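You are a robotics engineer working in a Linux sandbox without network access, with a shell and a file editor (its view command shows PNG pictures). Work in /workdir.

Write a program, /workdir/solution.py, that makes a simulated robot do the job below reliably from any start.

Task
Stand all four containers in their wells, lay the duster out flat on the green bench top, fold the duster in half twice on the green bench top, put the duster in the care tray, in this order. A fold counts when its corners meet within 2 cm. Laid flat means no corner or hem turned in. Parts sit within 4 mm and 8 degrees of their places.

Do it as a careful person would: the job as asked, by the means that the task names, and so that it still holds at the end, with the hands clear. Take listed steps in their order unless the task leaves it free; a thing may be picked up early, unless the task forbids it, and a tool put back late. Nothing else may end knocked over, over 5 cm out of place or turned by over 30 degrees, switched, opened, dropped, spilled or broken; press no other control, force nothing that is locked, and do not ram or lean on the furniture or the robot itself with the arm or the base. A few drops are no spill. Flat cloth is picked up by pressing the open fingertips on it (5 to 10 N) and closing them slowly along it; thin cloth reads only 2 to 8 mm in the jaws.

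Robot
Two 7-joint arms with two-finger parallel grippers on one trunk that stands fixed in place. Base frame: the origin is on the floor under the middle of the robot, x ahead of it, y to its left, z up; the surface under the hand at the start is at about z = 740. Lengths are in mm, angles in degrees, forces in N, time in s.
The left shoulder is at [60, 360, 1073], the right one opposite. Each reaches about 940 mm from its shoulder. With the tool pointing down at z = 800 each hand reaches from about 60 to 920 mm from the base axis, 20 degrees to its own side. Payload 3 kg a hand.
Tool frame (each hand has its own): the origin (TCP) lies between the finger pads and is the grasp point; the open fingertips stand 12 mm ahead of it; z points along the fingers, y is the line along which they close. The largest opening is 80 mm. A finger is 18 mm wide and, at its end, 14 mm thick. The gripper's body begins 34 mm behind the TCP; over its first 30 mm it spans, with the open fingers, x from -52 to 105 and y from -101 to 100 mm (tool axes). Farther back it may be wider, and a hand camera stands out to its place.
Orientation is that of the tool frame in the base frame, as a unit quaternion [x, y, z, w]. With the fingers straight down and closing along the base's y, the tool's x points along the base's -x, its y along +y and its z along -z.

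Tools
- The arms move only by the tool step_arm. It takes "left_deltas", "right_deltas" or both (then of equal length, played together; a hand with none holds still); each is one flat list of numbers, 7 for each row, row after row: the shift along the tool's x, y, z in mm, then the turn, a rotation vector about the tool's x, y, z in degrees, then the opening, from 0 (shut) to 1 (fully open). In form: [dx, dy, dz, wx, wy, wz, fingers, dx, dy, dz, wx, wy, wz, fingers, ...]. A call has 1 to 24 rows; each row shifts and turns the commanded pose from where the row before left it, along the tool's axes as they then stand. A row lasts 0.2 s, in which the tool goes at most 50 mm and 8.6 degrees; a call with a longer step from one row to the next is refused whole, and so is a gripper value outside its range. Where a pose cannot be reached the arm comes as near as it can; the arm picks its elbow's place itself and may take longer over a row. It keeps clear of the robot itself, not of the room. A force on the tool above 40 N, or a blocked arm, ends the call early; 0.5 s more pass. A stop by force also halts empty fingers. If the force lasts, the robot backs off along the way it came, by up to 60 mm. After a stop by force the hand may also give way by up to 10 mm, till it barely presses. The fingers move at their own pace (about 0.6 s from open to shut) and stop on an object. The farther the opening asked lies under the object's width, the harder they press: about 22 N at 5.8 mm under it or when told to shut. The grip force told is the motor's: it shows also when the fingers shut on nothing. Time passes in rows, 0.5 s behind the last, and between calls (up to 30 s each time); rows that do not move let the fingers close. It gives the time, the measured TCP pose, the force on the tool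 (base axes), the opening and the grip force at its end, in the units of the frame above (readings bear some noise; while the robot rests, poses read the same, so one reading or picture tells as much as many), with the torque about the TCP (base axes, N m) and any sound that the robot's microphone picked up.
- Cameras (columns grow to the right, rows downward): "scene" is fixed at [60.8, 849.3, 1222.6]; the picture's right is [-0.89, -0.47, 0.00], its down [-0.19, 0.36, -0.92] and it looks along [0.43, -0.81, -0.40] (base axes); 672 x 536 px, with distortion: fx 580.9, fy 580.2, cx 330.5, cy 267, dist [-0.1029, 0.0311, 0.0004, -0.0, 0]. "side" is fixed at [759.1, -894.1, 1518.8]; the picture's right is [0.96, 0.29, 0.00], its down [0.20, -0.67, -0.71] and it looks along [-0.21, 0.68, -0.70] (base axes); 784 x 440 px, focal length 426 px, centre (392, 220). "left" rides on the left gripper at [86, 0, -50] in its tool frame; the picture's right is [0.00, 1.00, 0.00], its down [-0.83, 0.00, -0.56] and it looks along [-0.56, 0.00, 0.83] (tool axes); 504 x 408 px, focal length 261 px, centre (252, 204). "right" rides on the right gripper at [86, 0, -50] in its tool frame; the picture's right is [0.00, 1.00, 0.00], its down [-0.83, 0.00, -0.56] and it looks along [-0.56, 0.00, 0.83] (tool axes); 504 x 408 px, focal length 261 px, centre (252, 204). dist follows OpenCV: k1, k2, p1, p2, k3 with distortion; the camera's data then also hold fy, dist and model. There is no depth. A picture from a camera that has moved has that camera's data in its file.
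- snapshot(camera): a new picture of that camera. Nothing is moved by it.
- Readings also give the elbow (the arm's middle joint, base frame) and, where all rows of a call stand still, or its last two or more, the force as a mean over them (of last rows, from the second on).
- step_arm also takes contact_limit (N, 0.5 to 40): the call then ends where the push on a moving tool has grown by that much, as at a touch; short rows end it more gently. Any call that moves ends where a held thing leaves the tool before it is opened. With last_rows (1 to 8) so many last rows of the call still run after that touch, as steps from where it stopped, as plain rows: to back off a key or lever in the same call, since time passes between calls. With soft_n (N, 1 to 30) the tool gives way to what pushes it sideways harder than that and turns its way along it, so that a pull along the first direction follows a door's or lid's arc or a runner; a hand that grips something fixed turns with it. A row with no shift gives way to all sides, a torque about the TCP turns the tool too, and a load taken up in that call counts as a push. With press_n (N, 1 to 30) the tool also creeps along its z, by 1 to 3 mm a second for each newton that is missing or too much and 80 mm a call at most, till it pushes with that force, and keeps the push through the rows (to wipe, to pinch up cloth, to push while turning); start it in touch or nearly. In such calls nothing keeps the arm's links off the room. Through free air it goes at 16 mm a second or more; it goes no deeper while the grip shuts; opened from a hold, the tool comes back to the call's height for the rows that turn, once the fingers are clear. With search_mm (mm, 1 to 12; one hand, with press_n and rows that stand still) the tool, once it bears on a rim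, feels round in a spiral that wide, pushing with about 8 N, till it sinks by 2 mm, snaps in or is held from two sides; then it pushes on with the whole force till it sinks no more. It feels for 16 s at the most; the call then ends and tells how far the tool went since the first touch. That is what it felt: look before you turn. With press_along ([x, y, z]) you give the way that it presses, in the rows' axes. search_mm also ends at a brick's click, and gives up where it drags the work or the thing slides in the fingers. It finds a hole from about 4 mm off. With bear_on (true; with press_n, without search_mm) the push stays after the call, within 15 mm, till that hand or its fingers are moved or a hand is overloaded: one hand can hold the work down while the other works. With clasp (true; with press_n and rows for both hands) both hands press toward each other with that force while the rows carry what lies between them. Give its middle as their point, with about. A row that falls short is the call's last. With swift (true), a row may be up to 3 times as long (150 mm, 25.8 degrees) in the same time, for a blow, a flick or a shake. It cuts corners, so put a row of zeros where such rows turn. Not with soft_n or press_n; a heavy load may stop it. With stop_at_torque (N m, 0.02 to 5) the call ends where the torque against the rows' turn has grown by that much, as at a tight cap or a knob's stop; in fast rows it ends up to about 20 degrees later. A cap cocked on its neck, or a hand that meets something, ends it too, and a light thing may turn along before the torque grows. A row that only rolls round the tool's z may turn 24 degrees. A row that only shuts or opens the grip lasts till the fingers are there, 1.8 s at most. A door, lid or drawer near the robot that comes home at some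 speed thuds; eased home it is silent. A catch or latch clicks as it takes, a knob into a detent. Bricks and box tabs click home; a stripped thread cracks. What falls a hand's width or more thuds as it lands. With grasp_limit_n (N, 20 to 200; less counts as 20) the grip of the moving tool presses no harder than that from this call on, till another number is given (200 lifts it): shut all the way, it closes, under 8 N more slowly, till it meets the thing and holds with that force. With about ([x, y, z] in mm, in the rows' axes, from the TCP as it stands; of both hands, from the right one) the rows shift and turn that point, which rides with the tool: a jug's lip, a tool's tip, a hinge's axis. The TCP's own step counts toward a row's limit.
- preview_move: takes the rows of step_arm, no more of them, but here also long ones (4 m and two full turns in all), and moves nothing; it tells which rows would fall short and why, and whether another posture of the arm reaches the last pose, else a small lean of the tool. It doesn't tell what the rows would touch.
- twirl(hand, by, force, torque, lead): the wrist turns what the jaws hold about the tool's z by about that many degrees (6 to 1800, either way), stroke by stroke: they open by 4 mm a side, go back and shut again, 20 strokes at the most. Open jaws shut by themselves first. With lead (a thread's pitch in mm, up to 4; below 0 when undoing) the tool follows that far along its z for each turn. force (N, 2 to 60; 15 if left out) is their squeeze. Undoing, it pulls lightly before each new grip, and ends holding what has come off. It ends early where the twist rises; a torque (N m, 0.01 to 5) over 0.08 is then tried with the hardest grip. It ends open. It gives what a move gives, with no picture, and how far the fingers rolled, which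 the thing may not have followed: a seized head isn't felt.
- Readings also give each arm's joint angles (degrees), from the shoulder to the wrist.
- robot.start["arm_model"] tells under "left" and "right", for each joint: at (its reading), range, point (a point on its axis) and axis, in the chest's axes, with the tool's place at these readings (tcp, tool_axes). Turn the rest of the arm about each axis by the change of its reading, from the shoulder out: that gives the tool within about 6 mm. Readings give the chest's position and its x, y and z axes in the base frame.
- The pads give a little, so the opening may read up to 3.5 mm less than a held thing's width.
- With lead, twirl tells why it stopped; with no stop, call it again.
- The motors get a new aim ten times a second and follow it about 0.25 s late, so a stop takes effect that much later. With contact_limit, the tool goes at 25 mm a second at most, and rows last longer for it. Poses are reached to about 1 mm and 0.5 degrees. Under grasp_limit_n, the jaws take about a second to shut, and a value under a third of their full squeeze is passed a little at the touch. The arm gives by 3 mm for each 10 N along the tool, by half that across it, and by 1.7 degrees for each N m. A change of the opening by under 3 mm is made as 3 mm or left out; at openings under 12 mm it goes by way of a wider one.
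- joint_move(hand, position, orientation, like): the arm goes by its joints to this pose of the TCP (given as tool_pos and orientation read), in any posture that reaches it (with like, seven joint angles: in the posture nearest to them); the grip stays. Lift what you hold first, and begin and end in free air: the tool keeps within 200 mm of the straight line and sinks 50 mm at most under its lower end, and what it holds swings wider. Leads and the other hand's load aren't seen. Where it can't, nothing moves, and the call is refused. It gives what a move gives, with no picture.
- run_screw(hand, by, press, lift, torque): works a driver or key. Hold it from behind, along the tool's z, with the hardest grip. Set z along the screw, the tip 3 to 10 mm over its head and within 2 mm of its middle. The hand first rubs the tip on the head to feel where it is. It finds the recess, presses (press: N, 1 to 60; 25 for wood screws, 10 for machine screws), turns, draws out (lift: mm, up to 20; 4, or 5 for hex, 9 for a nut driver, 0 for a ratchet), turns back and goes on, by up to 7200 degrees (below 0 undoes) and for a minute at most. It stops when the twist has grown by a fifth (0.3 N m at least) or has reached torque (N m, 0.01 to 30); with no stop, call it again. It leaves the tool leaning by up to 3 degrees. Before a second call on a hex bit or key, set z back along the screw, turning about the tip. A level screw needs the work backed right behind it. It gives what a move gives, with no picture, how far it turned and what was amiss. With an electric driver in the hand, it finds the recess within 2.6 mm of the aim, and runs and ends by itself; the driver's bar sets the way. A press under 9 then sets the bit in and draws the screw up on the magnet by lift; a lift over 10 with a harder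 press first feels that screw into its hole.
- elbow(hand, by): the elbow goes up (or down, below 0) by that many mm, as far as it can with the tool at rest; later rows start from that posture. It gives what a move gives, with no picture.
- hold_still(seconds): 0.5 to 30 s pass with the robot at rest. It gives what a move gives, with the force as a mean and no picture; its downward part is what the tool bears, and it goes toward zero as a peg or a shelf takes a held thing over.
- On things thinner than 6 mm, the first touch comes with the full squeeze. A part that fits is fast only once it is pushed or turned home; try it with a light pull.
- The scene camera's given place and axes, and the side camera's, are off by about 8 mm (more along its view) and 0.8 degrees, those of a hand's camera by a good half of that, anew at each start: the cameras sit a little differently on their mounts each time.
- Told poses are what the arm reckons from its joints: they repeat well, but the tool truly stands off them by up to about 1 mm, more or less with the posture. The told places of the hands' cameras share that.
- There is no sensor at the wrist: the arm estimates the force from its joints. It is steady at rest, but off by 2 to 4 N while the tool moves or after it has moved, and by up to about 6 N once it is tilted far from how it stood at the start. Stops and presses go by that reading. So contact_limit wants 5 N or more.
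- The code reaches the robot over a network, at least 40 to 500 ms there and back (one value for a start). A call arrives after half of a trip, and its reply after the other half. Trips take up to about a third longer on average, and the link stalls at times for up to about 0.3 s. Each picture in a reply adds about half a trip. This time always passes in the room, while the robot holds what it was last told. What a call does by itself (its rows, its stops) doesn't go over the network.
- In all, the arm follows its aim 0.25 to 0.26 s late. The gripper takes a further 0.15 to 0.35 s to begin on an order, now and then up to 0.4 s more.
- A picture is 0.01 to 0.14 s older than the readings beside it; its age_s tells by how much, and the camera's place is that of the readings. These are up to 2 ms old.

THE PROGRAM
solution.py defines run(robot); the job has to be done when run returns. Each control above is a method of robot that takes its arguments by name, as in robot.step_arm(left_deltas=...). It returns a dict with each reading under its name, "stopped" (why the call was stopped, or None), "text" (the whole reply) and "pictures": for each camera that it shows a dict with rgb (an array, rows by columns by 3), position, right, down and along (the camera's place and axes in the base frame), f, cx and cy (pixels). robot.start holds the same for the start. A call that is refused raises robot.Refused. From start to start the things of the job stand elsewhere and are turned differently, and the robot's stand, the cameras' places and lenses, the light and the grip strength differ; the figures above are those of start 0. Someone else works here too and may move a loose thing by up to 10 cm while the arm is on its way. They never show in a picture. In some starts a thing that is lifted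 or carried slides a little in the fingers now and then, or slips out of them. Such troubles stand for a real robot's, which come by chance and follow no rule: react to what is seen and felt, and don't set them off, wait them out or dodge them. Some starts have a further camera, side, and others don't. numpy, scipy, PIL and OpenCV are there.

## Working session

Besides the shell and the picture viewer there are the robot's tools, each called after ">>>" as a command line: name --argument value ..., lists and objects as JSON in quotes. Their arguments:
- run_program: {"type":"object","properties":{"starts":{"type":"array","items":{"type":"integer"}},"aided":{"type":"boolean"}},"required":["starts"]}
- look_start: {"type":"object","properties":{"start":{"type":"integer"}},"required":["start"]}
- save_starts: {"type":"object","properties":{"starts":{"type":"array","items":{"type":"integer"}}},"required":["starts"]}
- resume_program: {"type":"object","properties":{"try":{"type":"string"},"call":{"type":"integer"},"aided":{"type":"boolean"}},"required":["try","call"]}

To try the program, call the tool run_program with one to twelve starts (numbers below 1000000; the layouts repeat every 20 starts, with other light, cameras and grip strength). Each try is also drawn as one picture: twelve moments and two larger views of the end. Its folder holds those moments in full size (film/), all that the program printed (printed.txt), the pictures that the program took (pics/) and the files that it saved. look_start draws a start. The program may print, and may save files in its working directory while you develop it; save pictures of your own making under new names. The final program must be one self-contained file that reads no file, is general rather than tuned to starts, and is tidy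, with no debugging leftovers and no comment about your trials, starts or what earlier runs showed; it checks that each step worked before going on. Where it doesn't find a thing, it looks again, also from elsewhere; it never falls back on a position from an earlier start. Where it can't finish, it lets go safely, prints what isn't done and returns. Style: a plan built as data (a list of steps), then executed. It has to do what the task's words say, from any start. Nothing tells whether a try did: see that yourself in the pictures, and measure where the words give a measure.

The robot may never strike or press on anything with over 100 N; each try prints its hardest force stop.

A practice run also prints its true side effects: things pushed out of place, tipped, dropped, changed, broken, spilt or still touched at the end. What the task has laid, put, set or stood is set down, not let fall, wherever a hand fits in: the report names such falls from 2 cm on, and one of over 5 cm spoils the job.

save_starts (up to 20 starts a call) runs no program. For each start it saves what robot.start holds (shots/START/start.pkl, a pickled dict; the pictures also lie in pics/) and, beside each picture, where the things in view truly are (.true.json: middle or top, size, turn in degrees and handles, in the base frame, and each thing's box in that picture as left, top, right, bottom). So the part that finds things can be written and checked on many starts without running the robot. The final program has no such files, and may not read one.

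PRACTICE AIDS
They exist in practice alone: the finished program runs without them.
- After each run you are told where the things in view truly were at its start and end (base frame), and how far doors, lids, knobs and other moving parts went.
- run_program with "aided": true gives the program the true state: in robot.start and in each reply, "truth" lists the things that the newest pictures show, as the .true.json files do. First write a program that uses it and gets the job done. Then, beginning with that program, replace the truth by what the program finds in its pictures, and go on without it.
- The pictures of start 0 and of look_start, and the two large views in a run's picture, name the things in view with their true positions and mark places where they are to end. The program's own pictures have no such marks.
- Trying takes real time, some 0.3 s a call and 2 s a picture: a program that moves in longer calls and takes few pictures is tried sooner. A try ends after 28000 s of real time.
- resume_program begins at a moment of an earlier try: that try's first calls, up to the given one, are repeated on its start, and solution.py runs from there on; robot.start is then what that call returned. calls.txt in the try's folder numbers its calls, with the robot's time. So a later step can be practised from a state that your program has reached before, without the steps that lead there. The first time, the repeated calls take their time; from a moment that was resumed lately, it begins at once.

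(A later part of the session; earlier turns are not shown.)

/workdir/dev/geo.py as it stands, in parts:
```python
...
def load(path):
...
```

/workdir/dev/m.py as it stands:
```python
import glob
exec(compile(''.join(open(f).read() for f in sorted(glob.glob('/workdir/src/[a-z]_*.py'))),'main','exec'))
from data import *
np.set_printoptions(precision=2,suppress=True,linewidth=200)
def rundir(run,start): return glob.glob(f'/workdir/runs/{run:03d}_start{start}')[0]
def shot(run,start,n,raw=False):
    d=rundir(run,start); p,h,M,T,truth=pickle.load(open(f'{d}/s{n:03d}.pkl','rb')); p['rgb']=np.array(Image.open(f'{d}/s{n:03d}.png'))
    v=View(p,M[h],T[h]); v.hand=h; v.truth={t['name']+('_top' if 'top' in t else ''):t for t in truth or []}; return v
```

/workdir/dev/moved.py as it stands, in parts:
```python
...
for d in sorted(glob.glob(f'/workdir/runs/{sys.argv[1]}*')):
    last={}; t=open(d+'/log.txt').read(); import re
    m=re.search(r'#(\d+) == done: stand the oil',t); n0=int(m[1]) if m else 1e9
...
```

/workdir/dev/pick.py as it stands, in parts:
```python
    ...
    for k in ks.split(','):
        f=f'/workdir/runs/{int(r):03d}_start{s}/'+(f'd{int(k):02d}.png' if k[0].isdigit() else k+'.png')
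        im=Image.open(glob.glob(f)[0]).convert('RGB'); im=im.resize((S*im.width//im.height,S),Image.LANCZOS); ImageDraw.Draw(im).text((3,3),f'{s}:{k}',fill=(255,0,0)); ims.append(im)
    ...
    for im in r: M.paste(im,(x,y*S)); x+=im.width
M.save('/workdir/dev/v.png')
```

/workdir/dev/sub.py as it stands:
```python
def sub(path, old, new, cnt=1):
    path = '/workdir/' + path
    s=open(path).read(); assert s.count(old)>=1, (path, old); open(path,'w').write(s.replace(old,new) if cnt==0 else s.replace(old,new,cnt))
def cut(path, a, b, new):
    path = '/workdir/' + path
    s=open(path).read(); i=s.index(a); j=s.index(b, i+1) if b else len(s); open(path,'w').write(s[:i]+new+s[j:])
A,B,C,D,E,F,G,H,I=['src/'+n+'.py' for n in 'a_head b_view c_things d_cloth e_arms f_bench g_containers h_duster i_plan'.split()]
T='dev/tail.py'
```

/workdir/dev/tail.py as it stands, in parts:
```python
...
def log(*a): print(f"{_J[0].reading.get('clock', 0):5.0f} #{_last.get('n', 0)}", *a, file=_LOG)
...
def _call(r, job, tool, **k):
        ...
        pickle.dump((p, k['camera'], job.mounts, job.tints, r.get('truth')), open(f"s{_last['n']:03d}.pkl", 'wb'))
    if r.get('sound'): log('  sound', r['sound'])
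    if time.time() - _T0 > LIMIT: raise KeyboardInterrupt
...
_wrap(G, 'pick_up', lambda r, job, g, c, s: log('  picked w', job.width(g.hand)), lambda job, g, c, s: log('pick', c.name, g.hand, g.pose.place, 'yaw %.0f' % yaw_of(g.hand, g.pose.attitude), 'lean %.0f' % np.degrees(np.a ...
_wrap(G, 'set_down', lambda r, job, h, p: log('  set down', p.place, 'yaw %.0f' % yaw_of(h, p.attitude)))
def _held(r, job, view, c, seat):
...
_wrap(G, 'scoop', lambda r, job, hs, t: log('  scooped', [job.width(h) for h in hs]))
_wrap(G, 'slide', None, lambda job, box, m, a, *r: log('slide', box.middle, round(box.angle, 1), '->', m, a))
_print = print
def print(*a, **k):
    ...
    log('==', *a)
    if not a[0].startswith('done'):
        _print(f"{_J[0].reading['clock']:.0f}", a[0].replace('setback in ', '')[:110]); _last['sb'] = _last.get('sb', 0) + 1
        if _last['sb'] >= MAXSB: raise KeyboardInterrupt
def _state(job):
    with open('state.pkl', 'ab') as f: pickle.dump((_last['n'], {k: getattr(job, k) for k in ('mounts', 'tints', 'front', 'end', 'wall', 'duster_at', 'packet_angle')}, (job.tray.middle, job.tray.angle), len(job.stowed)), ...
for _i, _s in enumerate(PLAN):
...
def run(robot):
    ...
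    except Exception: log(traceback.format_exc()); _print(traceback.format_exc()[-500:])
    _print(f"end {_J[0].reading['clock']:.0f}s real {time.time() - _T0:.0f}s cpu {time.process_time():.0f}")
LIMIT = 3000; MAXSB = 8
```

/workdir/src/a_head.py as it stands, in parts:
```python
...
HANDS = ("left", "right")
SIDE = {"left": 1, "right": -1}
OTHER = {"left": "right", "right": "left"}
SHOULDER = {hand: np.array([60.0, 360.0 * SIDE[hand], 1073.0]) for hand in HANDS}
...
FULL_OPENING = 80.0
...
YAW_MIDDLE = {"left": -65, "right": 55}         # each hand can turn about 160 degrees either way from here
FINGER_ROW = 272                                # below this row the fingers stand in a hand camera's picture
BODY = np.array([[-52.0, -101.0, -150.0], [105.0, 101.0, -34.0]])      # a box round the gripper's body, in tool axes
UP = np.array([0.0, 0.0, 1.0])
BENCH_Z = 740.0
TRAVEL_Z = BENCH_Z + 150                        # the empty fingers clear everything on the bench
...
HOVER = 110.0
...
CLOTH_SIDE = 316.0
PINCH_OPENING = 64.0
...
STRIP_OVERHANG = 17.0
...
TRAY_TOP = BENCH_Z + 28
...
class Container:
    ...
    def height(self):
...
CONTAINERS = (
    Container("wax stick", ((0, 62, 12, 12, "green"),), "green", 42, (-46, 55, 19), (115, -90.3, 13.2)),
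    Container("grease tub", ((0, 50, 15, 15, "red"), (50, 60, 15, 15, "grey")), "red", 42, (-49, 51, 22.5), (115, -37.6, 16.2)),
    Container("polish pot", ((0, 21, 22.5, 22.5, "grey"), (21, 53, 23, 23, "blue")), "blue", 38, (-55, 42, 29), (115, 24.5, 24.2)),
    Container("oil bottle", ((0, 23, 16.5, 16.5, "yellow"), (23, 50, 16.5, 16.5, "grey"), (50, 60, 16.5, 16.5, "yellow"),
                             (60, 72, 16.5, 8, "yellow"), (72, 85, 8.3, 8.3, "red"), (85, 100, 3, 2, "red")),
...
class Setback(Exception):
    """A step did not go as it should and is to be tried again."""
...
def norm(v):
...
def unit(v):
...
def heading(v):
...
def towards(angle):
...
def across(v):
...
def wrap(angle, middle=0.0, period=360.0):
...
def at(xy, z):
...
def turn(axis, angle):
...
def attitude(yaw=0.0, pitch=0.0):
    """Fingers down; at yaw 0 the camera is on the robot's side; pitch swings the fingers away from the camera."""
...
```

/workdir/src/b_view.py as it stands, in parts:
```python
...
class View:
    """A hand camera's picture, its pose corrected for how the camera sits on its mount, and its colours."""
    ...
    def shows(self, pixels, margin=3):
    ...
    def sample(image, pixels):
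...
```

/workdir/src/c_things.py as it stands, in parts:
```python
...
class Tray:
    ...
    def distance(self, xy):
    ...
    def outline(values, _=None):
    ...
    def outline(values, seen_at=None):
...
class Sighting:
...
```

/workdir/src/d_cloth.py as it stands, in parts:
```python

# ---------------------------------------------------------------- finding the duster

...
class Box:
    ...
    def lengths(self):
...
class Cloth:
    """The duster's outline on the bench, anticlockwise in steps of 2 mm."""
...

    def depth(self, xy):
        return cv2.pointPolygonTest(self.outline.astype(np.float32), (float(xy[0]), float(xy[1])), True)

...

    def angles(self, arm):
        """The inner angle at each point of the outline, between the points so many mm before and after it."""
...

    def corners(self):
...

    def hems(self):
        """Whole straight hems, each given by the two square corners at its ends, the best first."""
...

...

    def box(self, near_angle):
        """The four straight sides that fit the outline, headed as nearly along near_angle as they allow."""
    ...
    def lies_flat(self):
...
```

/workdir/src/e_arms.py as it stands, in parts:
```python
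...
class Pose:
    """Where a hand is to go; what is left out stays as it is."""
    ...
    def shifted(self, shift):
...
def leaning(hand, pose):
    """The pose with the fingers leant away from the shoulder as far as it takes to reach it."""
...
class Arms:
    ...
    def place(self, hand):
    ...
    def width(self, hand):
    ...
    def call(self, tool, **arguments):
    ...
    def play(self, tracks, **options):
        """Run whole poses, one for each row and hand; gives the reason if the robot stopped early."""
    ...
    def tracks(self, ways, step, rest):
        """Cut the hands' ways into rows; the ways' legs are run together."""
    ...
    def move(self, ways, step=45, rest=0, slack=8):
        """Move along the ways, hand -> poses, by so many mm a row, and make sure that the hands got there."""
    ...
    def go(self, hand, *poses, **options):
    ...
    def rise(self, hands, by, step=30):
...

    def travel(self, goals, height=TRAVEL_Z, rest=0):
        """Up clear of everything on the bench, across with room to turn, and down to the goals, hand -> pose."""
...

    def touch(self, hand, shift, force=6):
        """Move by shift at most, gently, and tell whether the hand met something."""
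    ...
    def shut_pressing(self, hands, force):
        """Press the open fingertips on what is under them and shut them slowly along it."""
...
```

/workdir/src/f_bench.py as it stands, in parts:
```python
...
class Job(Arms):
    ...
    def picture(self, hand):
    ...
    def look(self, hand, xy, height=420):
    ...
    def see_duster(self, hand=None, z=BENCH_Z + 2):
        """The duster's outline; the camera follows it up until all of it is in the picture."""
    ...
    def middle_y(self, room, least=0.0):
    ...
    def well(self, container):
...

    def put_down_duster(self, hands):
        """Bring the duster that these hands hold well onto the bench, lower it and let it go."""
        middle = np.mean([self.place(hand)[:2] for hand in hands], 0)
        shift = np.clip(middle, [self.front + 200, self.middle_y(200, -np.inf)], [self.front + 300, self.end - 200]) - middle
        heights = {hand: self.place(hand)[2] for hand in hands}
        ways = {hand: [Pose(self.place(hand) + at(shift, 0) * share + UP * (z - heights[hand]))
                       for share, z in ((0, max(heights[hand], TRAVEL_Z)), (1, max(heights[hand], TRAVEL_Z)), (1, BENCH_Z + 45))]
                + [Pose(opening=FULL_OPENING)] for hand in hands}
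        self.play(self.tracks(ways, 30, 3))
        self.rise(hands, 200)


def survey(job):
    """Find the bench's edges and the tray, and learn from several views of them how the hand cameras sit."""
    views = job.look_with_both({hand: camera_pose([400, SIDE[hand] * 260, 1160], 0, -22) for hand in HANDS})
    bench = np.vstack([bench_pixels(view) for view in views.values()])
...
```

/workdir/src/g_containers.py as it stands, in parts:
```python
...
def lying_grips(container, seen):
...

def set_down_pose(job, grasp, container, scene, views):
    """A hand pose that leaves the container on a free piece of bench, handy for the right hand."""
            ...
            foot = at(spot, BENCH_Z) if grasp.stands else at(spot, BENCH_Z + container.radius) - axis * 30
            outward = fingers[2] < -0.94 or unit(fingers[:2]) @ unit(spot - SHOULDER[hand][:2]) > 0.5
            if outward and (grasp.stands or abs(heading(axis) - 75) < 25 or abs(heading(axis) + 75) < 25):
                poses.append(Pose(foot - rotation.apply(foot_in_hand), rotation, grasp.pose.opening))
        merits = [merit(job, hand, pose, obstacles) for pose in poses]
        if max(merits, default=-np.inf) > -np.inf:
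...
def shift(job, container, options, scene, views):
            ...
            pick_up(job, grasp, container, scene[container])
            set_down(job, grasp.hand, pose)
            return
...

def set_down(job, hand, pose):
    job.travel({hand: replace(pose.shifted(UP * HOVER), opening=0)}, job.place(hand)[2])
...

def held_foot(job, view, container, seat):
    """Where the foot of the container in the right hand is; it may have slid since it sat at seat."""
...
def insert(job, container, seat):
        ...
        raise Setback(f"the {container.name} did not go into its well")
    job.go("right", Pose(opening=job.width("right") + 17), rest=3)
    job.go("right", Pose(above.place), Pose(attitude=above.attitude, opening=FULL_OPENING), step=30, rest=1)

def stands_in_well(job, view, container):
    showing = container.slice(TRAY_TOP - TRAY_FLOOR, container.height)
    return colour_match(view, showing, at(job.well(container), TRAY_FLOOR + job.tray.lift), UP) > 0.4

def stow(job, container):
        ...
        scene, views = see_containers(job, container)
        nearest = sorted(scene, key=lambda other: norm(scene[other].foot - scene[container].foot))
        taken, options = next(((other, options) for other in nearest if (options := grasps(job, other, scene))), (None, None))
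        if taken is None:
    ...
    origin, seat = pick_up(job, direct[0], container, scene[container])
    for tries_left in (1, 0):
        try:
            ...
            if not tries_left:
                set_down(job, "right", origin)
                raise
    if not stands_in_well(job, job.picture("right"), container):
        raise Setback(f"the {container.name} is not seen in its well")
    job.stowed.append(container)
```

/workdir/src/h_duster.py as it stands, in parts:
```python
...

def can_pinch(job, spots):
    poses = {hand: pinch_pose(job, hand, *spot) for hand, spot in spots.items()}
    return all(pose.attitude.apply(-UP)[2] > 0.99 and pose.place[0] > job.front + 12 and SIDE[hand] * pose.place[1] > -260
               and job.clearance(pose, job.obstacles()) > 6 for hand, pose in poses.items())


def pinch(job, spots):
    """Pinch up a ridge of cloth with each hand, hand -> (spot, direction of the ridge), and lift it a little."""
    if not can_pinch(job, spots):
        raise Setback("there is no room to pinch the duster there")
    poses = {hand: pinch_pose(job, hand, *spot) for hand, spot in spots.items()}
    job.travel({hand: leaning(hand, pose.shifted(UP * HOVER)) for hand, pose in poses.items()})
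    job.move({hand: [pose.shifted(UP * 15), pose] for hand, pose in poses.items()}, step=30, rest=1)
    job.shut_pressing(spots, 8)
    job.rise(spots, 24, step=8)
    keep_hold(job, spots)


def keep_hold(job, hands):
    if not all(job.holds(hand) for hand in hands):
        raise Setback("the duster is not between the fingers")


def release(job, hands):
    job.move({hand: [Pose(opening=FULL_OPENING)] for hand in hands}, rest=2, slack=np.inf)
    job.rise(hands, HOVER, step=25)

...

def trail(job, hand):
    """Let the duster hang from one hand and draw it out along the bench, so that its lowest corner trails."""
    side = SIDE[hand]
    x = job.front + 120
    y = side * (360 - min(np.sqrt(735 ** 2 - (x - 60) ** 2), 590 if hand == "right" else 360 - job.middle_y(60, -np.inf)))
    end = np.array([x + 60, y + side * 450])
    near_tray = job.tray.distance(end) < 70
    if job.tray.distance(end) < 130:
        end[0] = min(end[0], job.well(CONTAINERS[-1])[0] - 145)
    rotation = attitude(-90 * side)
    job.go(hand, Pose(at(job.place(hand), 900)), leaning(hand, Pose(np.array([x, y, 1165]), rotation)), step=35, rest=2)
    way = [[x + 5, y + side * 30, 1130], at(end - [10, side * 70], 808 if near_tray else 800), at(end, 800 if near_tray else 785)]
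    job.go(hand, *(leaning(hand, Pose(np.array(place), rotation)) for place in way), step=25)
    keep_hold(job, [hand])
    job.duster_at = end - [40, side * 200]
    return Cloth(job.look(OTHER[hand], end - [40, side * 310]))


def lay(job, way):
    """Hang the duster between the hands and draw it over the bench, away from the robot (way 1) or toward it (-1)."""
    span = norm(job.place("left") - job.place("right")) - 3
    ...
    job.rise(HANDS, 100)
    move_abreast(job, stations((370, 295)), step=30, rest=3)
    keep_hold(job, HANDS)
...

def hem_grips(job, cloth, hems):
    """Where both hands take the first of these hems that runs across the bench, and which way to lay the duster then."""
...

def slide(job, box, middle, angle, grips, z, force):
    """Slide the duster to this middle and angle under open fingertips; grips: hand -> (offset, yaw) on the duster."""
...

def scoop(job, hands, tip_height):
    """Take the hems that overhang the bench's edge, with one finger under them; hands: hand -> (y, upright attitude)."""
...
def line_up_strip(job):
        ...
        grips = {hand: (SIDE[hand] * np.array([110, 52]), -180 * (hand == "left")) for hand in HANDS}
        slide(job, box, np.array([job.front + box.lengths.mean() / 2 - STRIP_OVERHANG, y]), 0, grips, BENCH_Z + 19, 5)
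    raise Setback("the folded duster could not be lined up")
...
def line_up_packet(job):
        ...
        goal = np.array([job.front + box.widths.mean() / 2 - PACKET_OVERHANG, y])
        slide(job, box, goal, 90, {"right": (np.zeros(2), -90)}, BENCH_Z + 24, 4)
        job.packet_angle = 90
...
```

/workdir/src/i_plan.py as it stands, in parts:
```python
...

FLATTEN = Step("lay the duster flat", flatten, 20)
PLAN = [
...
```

```bash
cd /workdir; cat > dev/mark.py <<'EOF'
import sys,re,pickle,numpy as np,cv2
from PIL import Image
# mark.py ncols size run:start:n,n  -- plan views with the following pinch drawn in
n,S=int(sys.argv[1]),int(sys.argv[2]); ims=[]
for a in sys.argv[3:]:
    r,s,ks=a.split(':'); d=f'/workdir/runs/{int(r):03d}_start{s}'; t=open(d+'/log.txt').read()
    ks=range(int(ks.split('-')[0]),int(ks.split('-')[1])+1) if '-' in ks else map(int,ks.split(','))
    for k in ks:
        try: im=np.array(Image.open(f'{d}/d{k:02d}.png').convert('RGB'))
        except FileNotFoundError: continue
        o=pickle.load(open(f'{d}/o{k:02d}.pkl','rb')); c=(o.min(0)+o.max(0))/2
        seg=t[t.index(f' cloth {k} '):].split('\n',1)[1].split(' cloth ')[0]
        for x,y,h in re.findall(r"\(\[(-?[\d.]+), (-?[\d.]+)\], (-?\d+)\)",seg):
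            u=np.array([np.cos(np.radians(int(h))),np.sin(np.radians(int(h)))]); v=np.array([-u[1],u[0]])
            for g in(-1,1):
                P=[np.array([float(x),float(y)])+g*v*b+u*a for a,b in((-9,32),(9,32),(9,44),(-9,44))]
                cv2.polylines(im,[np.array([(c[1]+220-q[1],c[0]+220-q[0]) for q in P]).astype(np.int32)],True,(255,0,255),2)
        w=re.findall(r'pinched \[(.*)\]',seg); cv2.putText(im,f"{s}: {w[0] if w else ''} {'SB' if 'setback' in seg else ''}",(4,24),0,.8,(255,255,255),2)
        ims.append(cv2.resize(im,(S,S),interpolation=cv2.INTER_AREA))
while len(ims)%n: ims.append(ims[0]*0)
Image.fromarray(np.vstack([np.hstack(ims[i:i+n]) for i in range(0,len(ims),n)])).save('/workdir/dev/v.png')
EOF
python3 dev/mark.py 7 250 66:0:4,20 66:2:15,21,22 66:4:15 66:10:29,15 66:1:12,13 66:8:5 66:10:2,4,5
```

```text
(no output)
```

View /workdir/dev/v.png

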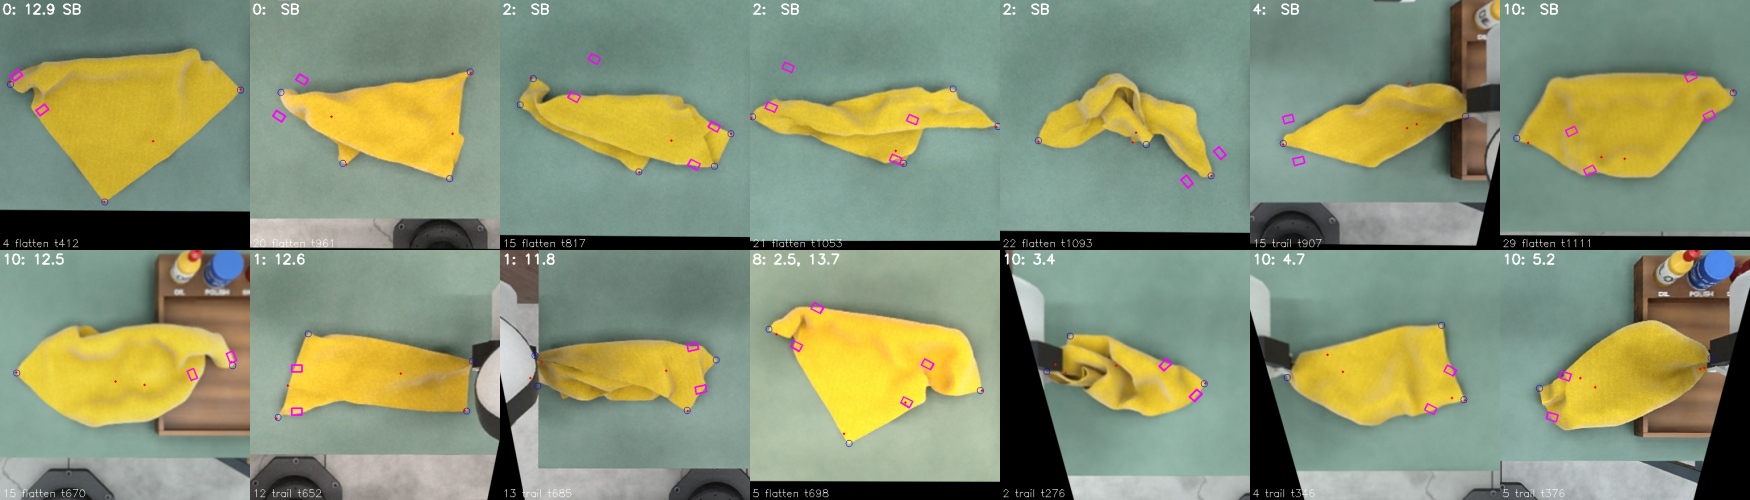

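```bash
cd /workdir/dev; python3 - <<'EOF'
from sub import *
# ---- arms: posture
sub(A,'FINGER_ROW = 272','PARKED_JOINTS = (0, -35, -15, 150, -10, 62, -70)\nFINGER_ROW = 272')
cut(E,'    def travel(self','    def touch(self','''    def arch(self, hand, goal, height=TRAVEL_Z):
        """A way up clear of everything on the bench, across with room to turn, and down to the goal."""
        def raised(place, room=-np.inf):
            return np.array([min(place[0], self.wall - room), place[1], max(place[2], height)])

        return [Pose(raised(self.place(hand))), Pose(raised(self.place(hand), 160)),
                replace(goal, place=raised(goal.place, 160)), Pose(raised(goal.place)), goal]

    def travel(self, goals, height=TRAVEL_Z, rest=0):
        for hand in goals:
            if self.opening[hand] > 0 and abs(self.swing(hand)) > 45:
                self.park(hand)
        self.move({hand: self.arch(hand, goal, height) for hand, goal in goals.items()}, rest=rest)

    def swing(self, hand):
        """The roll of the upper arm; as it grows, the elbow gets into the other arm's way."""
        return self.reading[hand + "_joint angles"][2]

    def park(self, hand):
        """Take the empty hand aside, and give its arm a plain posture again."""
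        goal = Pose(np.array([400.0, SIDE[hand] * 520, 1060]), attitude(-SIDE[hand] * 60), FULL_OPENING)
        if norm(self.place(hand) - goal.place) > 20:
            self.move({hand: self.arch(hand, goal)}, slack=np.inf)
        if abs(self.swing(hand) - PARKED_JOINTS[2]) > 18:
            try:
                self.call("joint_move", hand=hand, position=goal.place.tolist(), orientation=goal.attitude.as_quat().tolist(),
                          like=list(PARKED_JOINTS))
            except self.robot.Refused:
                self.call("elbow", hand=hand, by=200)

''')
cut(F,'    def put_down_duster','\n\ndef survey','''    def put_down_duster(self, hands):
        """Lower the duster that these hands hold, well onto the bench if it hangs, and let it go."""
        middle = np.mean([self.place(hand) for hand in hands], 0)
        safe = np.clip(middle[:2], [self.front + 150, self.middle_y(200, -np.inf)], [self.front + 300, self.end - 200])
        shift = at(safe - middle[:2], 0) * (middle[2] > BENCH_Z + 130)
        ways = {hand: [Pose(self.place(hand) + shift), Pose(at(self.place(hand) + shift, min(self.place(hand)[2], TRAY_TOP + 20))),
                       Pose(opening=FULL_OPENING)] for hand in hands}
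        self.play(self.tracks(ways, 30, 3))
        self.rise(hands, 150)
''')
# ---- containers
cut(G,'def set_down(job','def held_foot','''def let_off(job, hand, opening, height):
    """Open the fingers, turn them a little in case the container clings to a pad, and rise to this height."""
    job.go(hand, Pose(opening=opening), rest=3)
    pose = job.pose(hand)
    job.go(hand, Pose(pose.place - UP, turn("z", 12) * pose.attitude), pose, rest=1)
    job.go(hand, Pose(at(pose.place, height)), step=30, rest=1)


def clings(view, container):
    return view.masks[container.colour][FINGER_ROW + 20:, 130:-130].mean() > 0.03


def set_down(job, hand, container, pose):
    for _ in range(3):
        job.travel({hand: replace(pose.shifted(UP * HOVER), opening=0)}, job.place(hand)[2])
        job.go(hand, Pose(pose.place + UP * 25), step=30, rest=1)
        job.touch(hand, -UP * 29)
        let_off(job, hand, pose.opening, pose.place[2] + HOVER)
        if not clings(job.picture(hand), container):
            return
        job.go(hand, Pose(opening=0), rest=2)
    raise Setback(f"the {container.name} clings to the fingers")


''')
sub(G,'set_down(job, grasp.hand, pose)','set_down(job, grasp.hand, container, pose)')
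sub(G,'set_down(job, "right", origin)','set_down(job, "right", container, origin)')
cut(G,'    job.go("right", Pose(opening=job.width("right") + 17)','\n\ndef stands_in_well','''    let_off(job, "right", job.width("right") + 17, above.place[2])
    view = job.picture("right")
    if clings(view, container):
        job.go("right", Pose(opening=0), rest=2)
        raise Setback(f"the {container.name} clings to the fingers")
    if not stands_in_well(job, view, container):
        raise Setback(f"the {container.name} is not seen in its well")
''')
sub(G,'''    if not stands_in_well(job, job.picture("right"), container):
        raise Setback(f"the {container.name} is not seen in its well")
    job.stowed''','''    job.stowed''')
sub(G,'''    for tries_left in (1, 0):''','''    for tries_left in (2, 1, 0):''')
cut(G,'''            outward = fingers[2]''','''        merits = [''','''            outward = fingers[2] < -0.94 or unit(fingers[:2]) @ unit(spot - SHOULDER[hand][:2]) > 0.5
            if outward and (grasp.stands or can_stand_up(job, container, Sighting(foot, axis, 1), obstacles)):
                poses.append(Pose(foot - rotation.apply(foot_in_hand), rotation, grasp.pose.opening))
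''')
sub(G,'''def set_down_pose(''','''def can_stand_up(job, container, seen, obstacles):
    """Whether a hand can right the container that lies so, even if it should lie a little askew."""
    poses = [next(lying_grips(container, replace(seen, axis=turn("z", skew).apply(seen.axis))))[0] for skew in (-12, 12)]
    return any(all(merit(job, hand, pose, obstacles) > 4 for pose in poses) for hand in HANDS)


def set_down_pose(''')
sub(G,'''        nearest = sorted(scene, key=lambda other: norm(scene[other].foot - scene[container].foot))
''','''        distances = {other: norm(seen.foot - scene[container].foot) for other, seen in scene.items()}
        nearest = sorted((other for other in scene if distances[other] < 200), key=distances.get)
''')
# ---- cloth
cut(D,'    def depth(self','    def angles(self','''    def depth(self, points):
        """How far inside the outline the points lie."""
        corner = self.outline.min(0) - 2
        drawing = np.zeros(np.ptp(self.outline, axis=0).astype(int)[::-1] + 5, np.uint8)
        cv2.fillPoly(drawing, [np.round(self.outline - corner).astype(np.int32)], 1)
        return View.sample(cv2.distanceTransform(drawing, cv2.DIST_L2, 5), points - corner + 0.5) - 0.5

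    def farthest(self, scores):
        return self.outline[np.argmax(scores)]

    def pinches(self, wish, ridge, within):
        """The pinch (spot, ridge) nearest to wish that has cloth under both fingertips, in a list; empty if there is none."""
        spots = wish + np.stack(np.meshgrid(*[np.arange(-within, within + 1, 2)] * 2), -1).reshape(-1, 2)
        finger = across(ridge) * (PINCH_OPENING / 2 + 2)
        spots = spots[self.depth(np.stack([spots - finger, spots, spots + finger])).min(0) >= 5]
        return [(spot, ridge) for spot in spots[np.argsort(norm(spots - wish))[:1]]]

    def tip_pinches(self, tip):
        """Pinches near this tip of the outline, the nearest first."""
        inward = heading(self.outline[norm(self.outline - tip) < 60].mean(0) - tip)
        pinches = [(norm(pinch[0] - tip) + abs(skew) / 8, pinch) for skew in (0, 25, -25, 45, -45, 70, -70, 90)
                   for pinch in self.pinches(tip + towards(inward) * 20, towards(inward + skew), 50)]
        return [pinch for _, pinch in sorted(pinches, key=lambda item: item[0])]

''')
cut(D,'    def hems(self):','    def box(','''    def skew(self):
        """How far the outline is from a square corner at each of its points."""
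        return abs(self.angles(24) - 90) / 2 + abs(self.angles(60) - 90) / 2

    def straight_run(self, start, way):
        """The points from this one on, anticlockwise (way 1) or clockwise (-1), for as long as the outline runs straight."""
        arc = np.roll(self.outline, -start, 0)[np.arange(min(200, len(self.outline) // 2)) * way]
        for count in range(len(arc), 10, -1):
            chord, last = arc[count - 1] - arc[0], unit(arc[count - 1] - arc[count - 9])
            if abs((arc[:count] - arc[0]) @ across(unit(chord))).max() < 2 + norm(chord) / 28 and last @ unit(chord) > 0.9:
                break
        return arc[:count]

    def hems(self):
        """Straight hems as pairs of ends, the best first: whole ones between square corners, then long stretches from one."""
        skew, hems = self.skew(), []
        square = [corner for corner in self.corners() if skew[corner] < 25]
        for first, second in permutations(square, 2):
            arc = np.roll(self.outline, -first, 0)[:(second - first) % len(self.outline) + 1]
            chord = arc[-1] - arc[0]
            bow = abs((arc - arc[0]) @ across(unit(chord))).max()
            if -22 < norm(chord) - CLOTH_SIDE < 12 and bow < 18:
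                hems.append((abs(norm(chord) - CLOTH_SIDE + 3) + bow + max(skew[first], skew[second]), arc[0], arc[-1]))
        for corner, way in product(square, (1, -1)):
            arc = self.straight_run(corner, way)
            length = norm(arc[-1] - arc[0])
            if 215 < length < CLOTH_SIDE + 12 and skew[corner] < 18:
                hems.append((30 + skew[corner] + abs(CLOTH_SIDE - length) / 3, arc[0], arc[-1]))
        return [hem[1:] for hem in sorted(hems, key=lambda hem: hem[0]) if hem[0] < min(hem[0] for hem in hems) + 12]

''')
cut(H,'def can_pinch(','def keep_hold','''def can_pinch(job, spots):
    """Whether the hands reach these pinches nearly upright, on the bench, and close clear of the tray."""
    obstacles = job.obstacles()
    for hand, (spot, ridge) in spots.items():
        pose = pinch_pose(job, hand, spot, ridge)
        fingers = spot + np.outer((-1, 1), across(ridge) * (PINCH_OPENING / 2 + 4))
        if (pose.attitude.apply(-UP)[2] < 0.99 or SIDE[hand] * spot[1] < -250 or fingers[:, 0].min() < job.front
                or fingers[:, 1].max() > job.end
                or min(job.clearance(replace(pose, opening=opening), obstacles) for opening in (0, 32, PINCH_OPENING)) < 8):
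            return False
    return True


def pinch(job, spots):
    """Pinch up a ridge of cloth with each hand, hand -> (spot, direction of the ridge), and lift it a little."""
    if not can_pinch(job, spots):
        raise Setback("there is no room to pinch the duster there")
    poses = {hand: pinch_pose(job, hand, *spot) for hand, spot in spots.items()}
    job.travel({hand: leaning(hand, pose.shifted(UP * HOVER)) for hand, pose in poses.items()})
    job.move({hand: [pose.shifted(UP * 15), pose] for hand, pose in poses.items()}, step=30, rest=1)
    job.shut_pressing(spots, 8)
    job.rise(spots, 24, step=8)
    keep_hold(job, spots)


''')
cut(H,'def trail(','def lay(','''def trail(job, hand):
    """Let the duster hang from one hand and draw it out along the bench, so that its lowest corner trails."""
    side, x = SIDE[hand], job.front + 120
    y = side * max(360 - np.sqrt(735 ** 2 - (x - 60) ** 2), -250, job.middle_y(60, -np.inf) if hand == "left" else -250)
    end = np.array([x + 60, min(y + side * 450, job.end - 40)])
    near_tray = job.tray.distance(end) < 70
    if job.tray.distance(end) < 130:
        end[0] = min(end[0], job.well(CONTAINERS[-1])[0] - 145)
    rotation, start = attitude(-90 * side), job.place(hand)
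    job.go(hand, Pose(at(start, 950)), leaning(hand, Pose(at([x, (start[1] + y) / 2], 1130), rotation)),
           leaning(hand, Pose(at([x, y], 1165), rotation)), step=35, rest=2, slack=60)
    keep_hold(job, [hand])
    way = [[x + 5, y + side * 30, 1130], at(end - [10, side * 70], 808 if near_tray else 800), at(end, 800 if near_tray else 785)]
    job.go(hand, *(leaning(hand, Pose(np.array(place), rotation)) for place in way), step=25, slack=20)
    keep_hold(job, [hand])
    job.duster_at = end - [40, side * 200]
    return Cloth(job.look(OTHER[hand], end - [40, side * 310]))


''')
sub(H,'stations((370, 295)), step=30, rest=3)','stations((370, 295)), step=30, rest=3, slack=40)')
cut(H,'def hem_grips(','# ------','''def slide(job, start, end, grips, z, force):
    """Slide the duster under open fingertips from one (middle, angle) to another; grips: hand -> (offset, yaw) on it."""
    def pose(hand, share):
        middle, angle = (old + (new - old) * share for old, new in zip(start, end))
        offset, yaw = grips[hand]
        return Pose(at(middle, z) + turn("z", angle).apply(at(offset, 0)), attitude(angle + yaw), PINCH_OPENING)

    if min(job.clearance(pose(hand, share), job.obstacles()) for hand in grips for share in (0, 0.5, 1)) < 8:
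        raise Setback("there is no room to slide the duster")
    job.travel({hand: leaning(hand, pose(hand, 0).shifted(UP * 90)) for hand in grips})
    job.move({hand: [pose(hand, 0)] for hand in grips}, step=35, rest=1)
    job.play({hand: [pose(hand, share) for share in np.interp(range(24), (7, 23), (0, 1))] for hand in grips}, press_n=force)
    job.rise(grips, 90)
    job.duster_at = end[0]


def hem_grips(job, cloth, hems):
    """Where both hands take the first of these hems that runs across the bench, and which way to lay the duster then."""
    for first, second in hems:
        along = unit(second - first)
        inward = across(along) * np.sign(across(along) @ (cloth.middle - first)) * (PINCH_OPENING / 2 + 8)
        ends = sorted((first + along * 14 + inward, second - along * 14 + inward), key=lambda spot: -spot[1])
        spots = {hand: pinch for hand, spot in zip(HANDS, ends) for pinch in cloth.pinches(spot, along, 24)}
        if abs(along[1]) > 0.5 and len(spots) == 2 and can_pinch(job, spots):
            return spots, -np.sign(inward[0])
    return None


def turn_across(job, cloth, hem):
    """Slide the duster to the free middle of the bench, turned so that this hem runs across it."""
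    askew = wrap(heading(hem[1] - hem[0]), 90, 180) - 90
    by = -np.sign(askew) * max(abs(askew) - 15, 0)
    side = towards(90 - by / 2)
    for radius in range(120, 90, -5):
        fingers = cloth.middle + np.array([radius * side * sign + across(side) * 34 * way for sign in (1, -1) for way in (1, -1)])
        if cloth.depth(fingers).min() > 4:
            break
    grips = {hand: (SIDE[hand] * side * radius, -by / 2 - SIDE[hand] * 90) for hand in HANDS}
    slide(job, (cloth.middle, 0), (np.array([job.front + 185, job.middle_y(260)]), by), grips, BENCH_Z + 22, 5)


def tip_grip(job, cloth, tips):
    """A hand and where it pinches the duster, at the first of these tips that has room for it."""
    for tip in tips:
        for hand, pinch in product(HANDS, cloth.tip_pinches(tip)[:4]):
            if can_pinch(job, {hand: pinch}):
                return hand, pinch
    raise Setback("there is no room to pinch the duster")


def side_grip(job, cloth, hand):
    """Where the other hand takes a hem well beside the corner that trails; None unless the diagonal is drawn out."""
    reach = norm(cloth.outline - job.place(hand)[:2])
    corner = min(cloth.corners(), key=lambda k: -reach[k], default=None)
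    if corner is None or reach[corner] < 345 or cloth.skew()[corner] > 30:
        return None
    for run in sorted((cloth.straight_run(corner, way) for way in (1, -1)), key=len, reverse=True):
        along, length = unit(run[-1] - run[0]), norm(run[-1] - run[0])
        inward = across(along) * np.sign(across(along) @ (cloth.middle - run[0]))
        for pinch in cloth.pinches(run[0] + along * np.clip(length - 50, 80, 170) + inward * 13, inward, 14):
            if length > 115 and can_pinch(job, {OTHER[hand]: pinch}):
                return pinch
    return None


def bring_out_hem(job, cloth):
    """Hang the duster from one tip after another until it hangs from a corner, then lay it out from there and from a hem."""
    reach = norm(cloth.outline - cloth.middle)
    for _ in range(4):
        reach += job.chance.normal(0, 25, 2) @ unit(cloth.outline - cloth.middle).T
        reach[cloth.corners()] += np.maximum(50 - cloth.skew()[cloth.corners()], 10)
        hand, spot = tip_grip(job, cloth, cloth.outline[np.argsort(-reach)[::1]])
        job.park(OTHER[hand])
        pinch(job, {hand: spot})
        cloth = trail(job, hand)
        spot = side_grip(job, cloth, hand)
        if spot:
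            pinch(job, {OTHER[hand]: spot})
            lay(job, 1)
            release(job, HANDS)
            return
        reach = norm(cloth.outline - job.place(hand)[:2])
        release(job, [hand])


def flatten(job):
    """Lay the duster out from a hem until it is a full square; bring a hem out first wherever none shows."""
    best, idle = 0, 0
    for _ in range(15):
        cloth = job.see_duster()
        if cloth.lies_flat():
            return
        share, hems = cloth.area / CLOTH_SIDE ** 2, cloth.hems()
        best, idle = max(best, share), 0 if share > best + 0.05 else idle + 1
        if not hems or share < 0.42 or idle > (4 if share > 0.7 else 2):
            bring_out_hem(job, cloth)
            best = 0
        elif grips := hem_grips(job, cloth, hems):
            pinch(job, grips[0])
            lay(job, grips[1])
            smooth_off(job, grips[1])
        else:
            turn_across(job, cloth, hems[0])
    raise Setback("the duster will not lie flat")


''')
sub(H,'np.argsort(-reach)[::1]]','np.argsort(-reach)[np.r_[0, 1:len(reach):6]]]')
s=open('/workdir/'+H).read(); i=s.index('def slide(job, box'); j=s.index('def scoop('); open('/workdir/'+H,'w').write(s[:i]+s[j:])
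sub(H,'slide(job, box, np.array([job.front + box.lengths.mean() / 2 - STRIP_OVERHANG, y]), 0, grips, BENCH_Z + 19, 5)','''goal = np.array([job.front + box.lengths.mean() / 2 - STRIP_OVERHANG, y])
        slide(job, (box.middle, box.angle), (goal, 0), grips, BENCH_Z + 19, 5)''')
sub(H,'slide(job, box, goal, 90, {','slide(job, (box.middle, box.angle), (goal, 90), {')
sub(T,"lambda job, box, m, a, *r: log('slide', box.middle, round(box.angle, 1), '->', m, a))","lambda job, a, b, *r: log('slide', a[0], round(a[1], 1), '->', b[0], round(b[1], 1)))")
sub(T,"lambda r, job, h, p: log('  set down'","lambda r, job, h, c, p: log('  set down'")
sub(T,"    if r.get('sound')","""    if tool in ('joint_move', 'elbow'): log('  ', tool, k['hand'], r[k['hand'] + '_joint angles'], job.place(k['hand']))
    if 'out of reach' in r.get('text', ''): log('  REACH', [l[:170] for l in r['text'].split('\\n') if 'out of reach' in l], *[f"{job.place(h).round()} q {np.round(job.reading[h + '_joint angles']).astype(int)}" for h in HANDS])
    if r.get('sound')""")
cut(T,"    if not a[0].startswith('done'):\n","def _state","""    if a[0].startswith('done'): _last['done'] = a[0][6:40]
    else:
        _last['sb'] = _last.get('sb', 0) + 1
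        if _last['sb'] >= MAXSB: raise KeyboardInterrupt
""")
sub(T,'''_print(f"end {''','''_print(f"last done: {_last.get('done')}; setbacks {_last.get('sb', 0)}; end {''')
sub(I,'flatten, 20)','flatten, 30)')
EOF
cd ..; cat > dev/t4.py <<'EOF'
from m import *
import sys
class O(Cloth):
    def __init__(s,o):
        s.outline=o; m=cv2.moments(o.astype(np.float32)); s.area=abs(m['m00']); s.middle=np.array([m['m10'],m['m01']])/m['m00']
ims=[]
for a in sys.argv[1:]:
    r,st,ks=a.split(':'); d=rundir(int(r),st)
    for k in map(int,ks.split(',')):
        c=O(pickle.load(open(f'{d}/o{k:02d}.pkl','rb'))); im=np.array(Image.open(f'{d}/d{k:02d}.png')); m=(c.outline.min(0)+c.outline.max(0))/2
        px=lambda q:(int(m[1]+220-q[1]),int(m[0]+220-q[0]))
        for K in c.corners():
            if c.skew()[K]<30:
                for w in(1,-1): run=c.straight_run(K,w); cv2.line(im,px(run[0]),px(run[-1]),(255,255,255),2)
        for i,(p,q) in enumerate(c.hems()): cv2.line(im,px(p),px(q),(255,0,0) if i==0 else (0,0,255),3)
        ims.append(cv2.resize(im,(200,200),interpolation=cv2.INTER_AREA))
while len(ims)%9: ims.append(ims[0]*0)
Image.fromarray(np.vstack([np.hstack(ims[i:i+9]) for i in range(0,len(ims),9)])).save('/workdir/dev/v.png')
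EOF
cd dev; python3 t4.py 66:1:5,7,9,17 66:2:3,4,5,6,7,9,10 66:0:3,4 66:4:5,6,7,12 66:6:5,8 66:8:5,6,9,10 66:10:16,17,20,21
```

```text
(no output)
```

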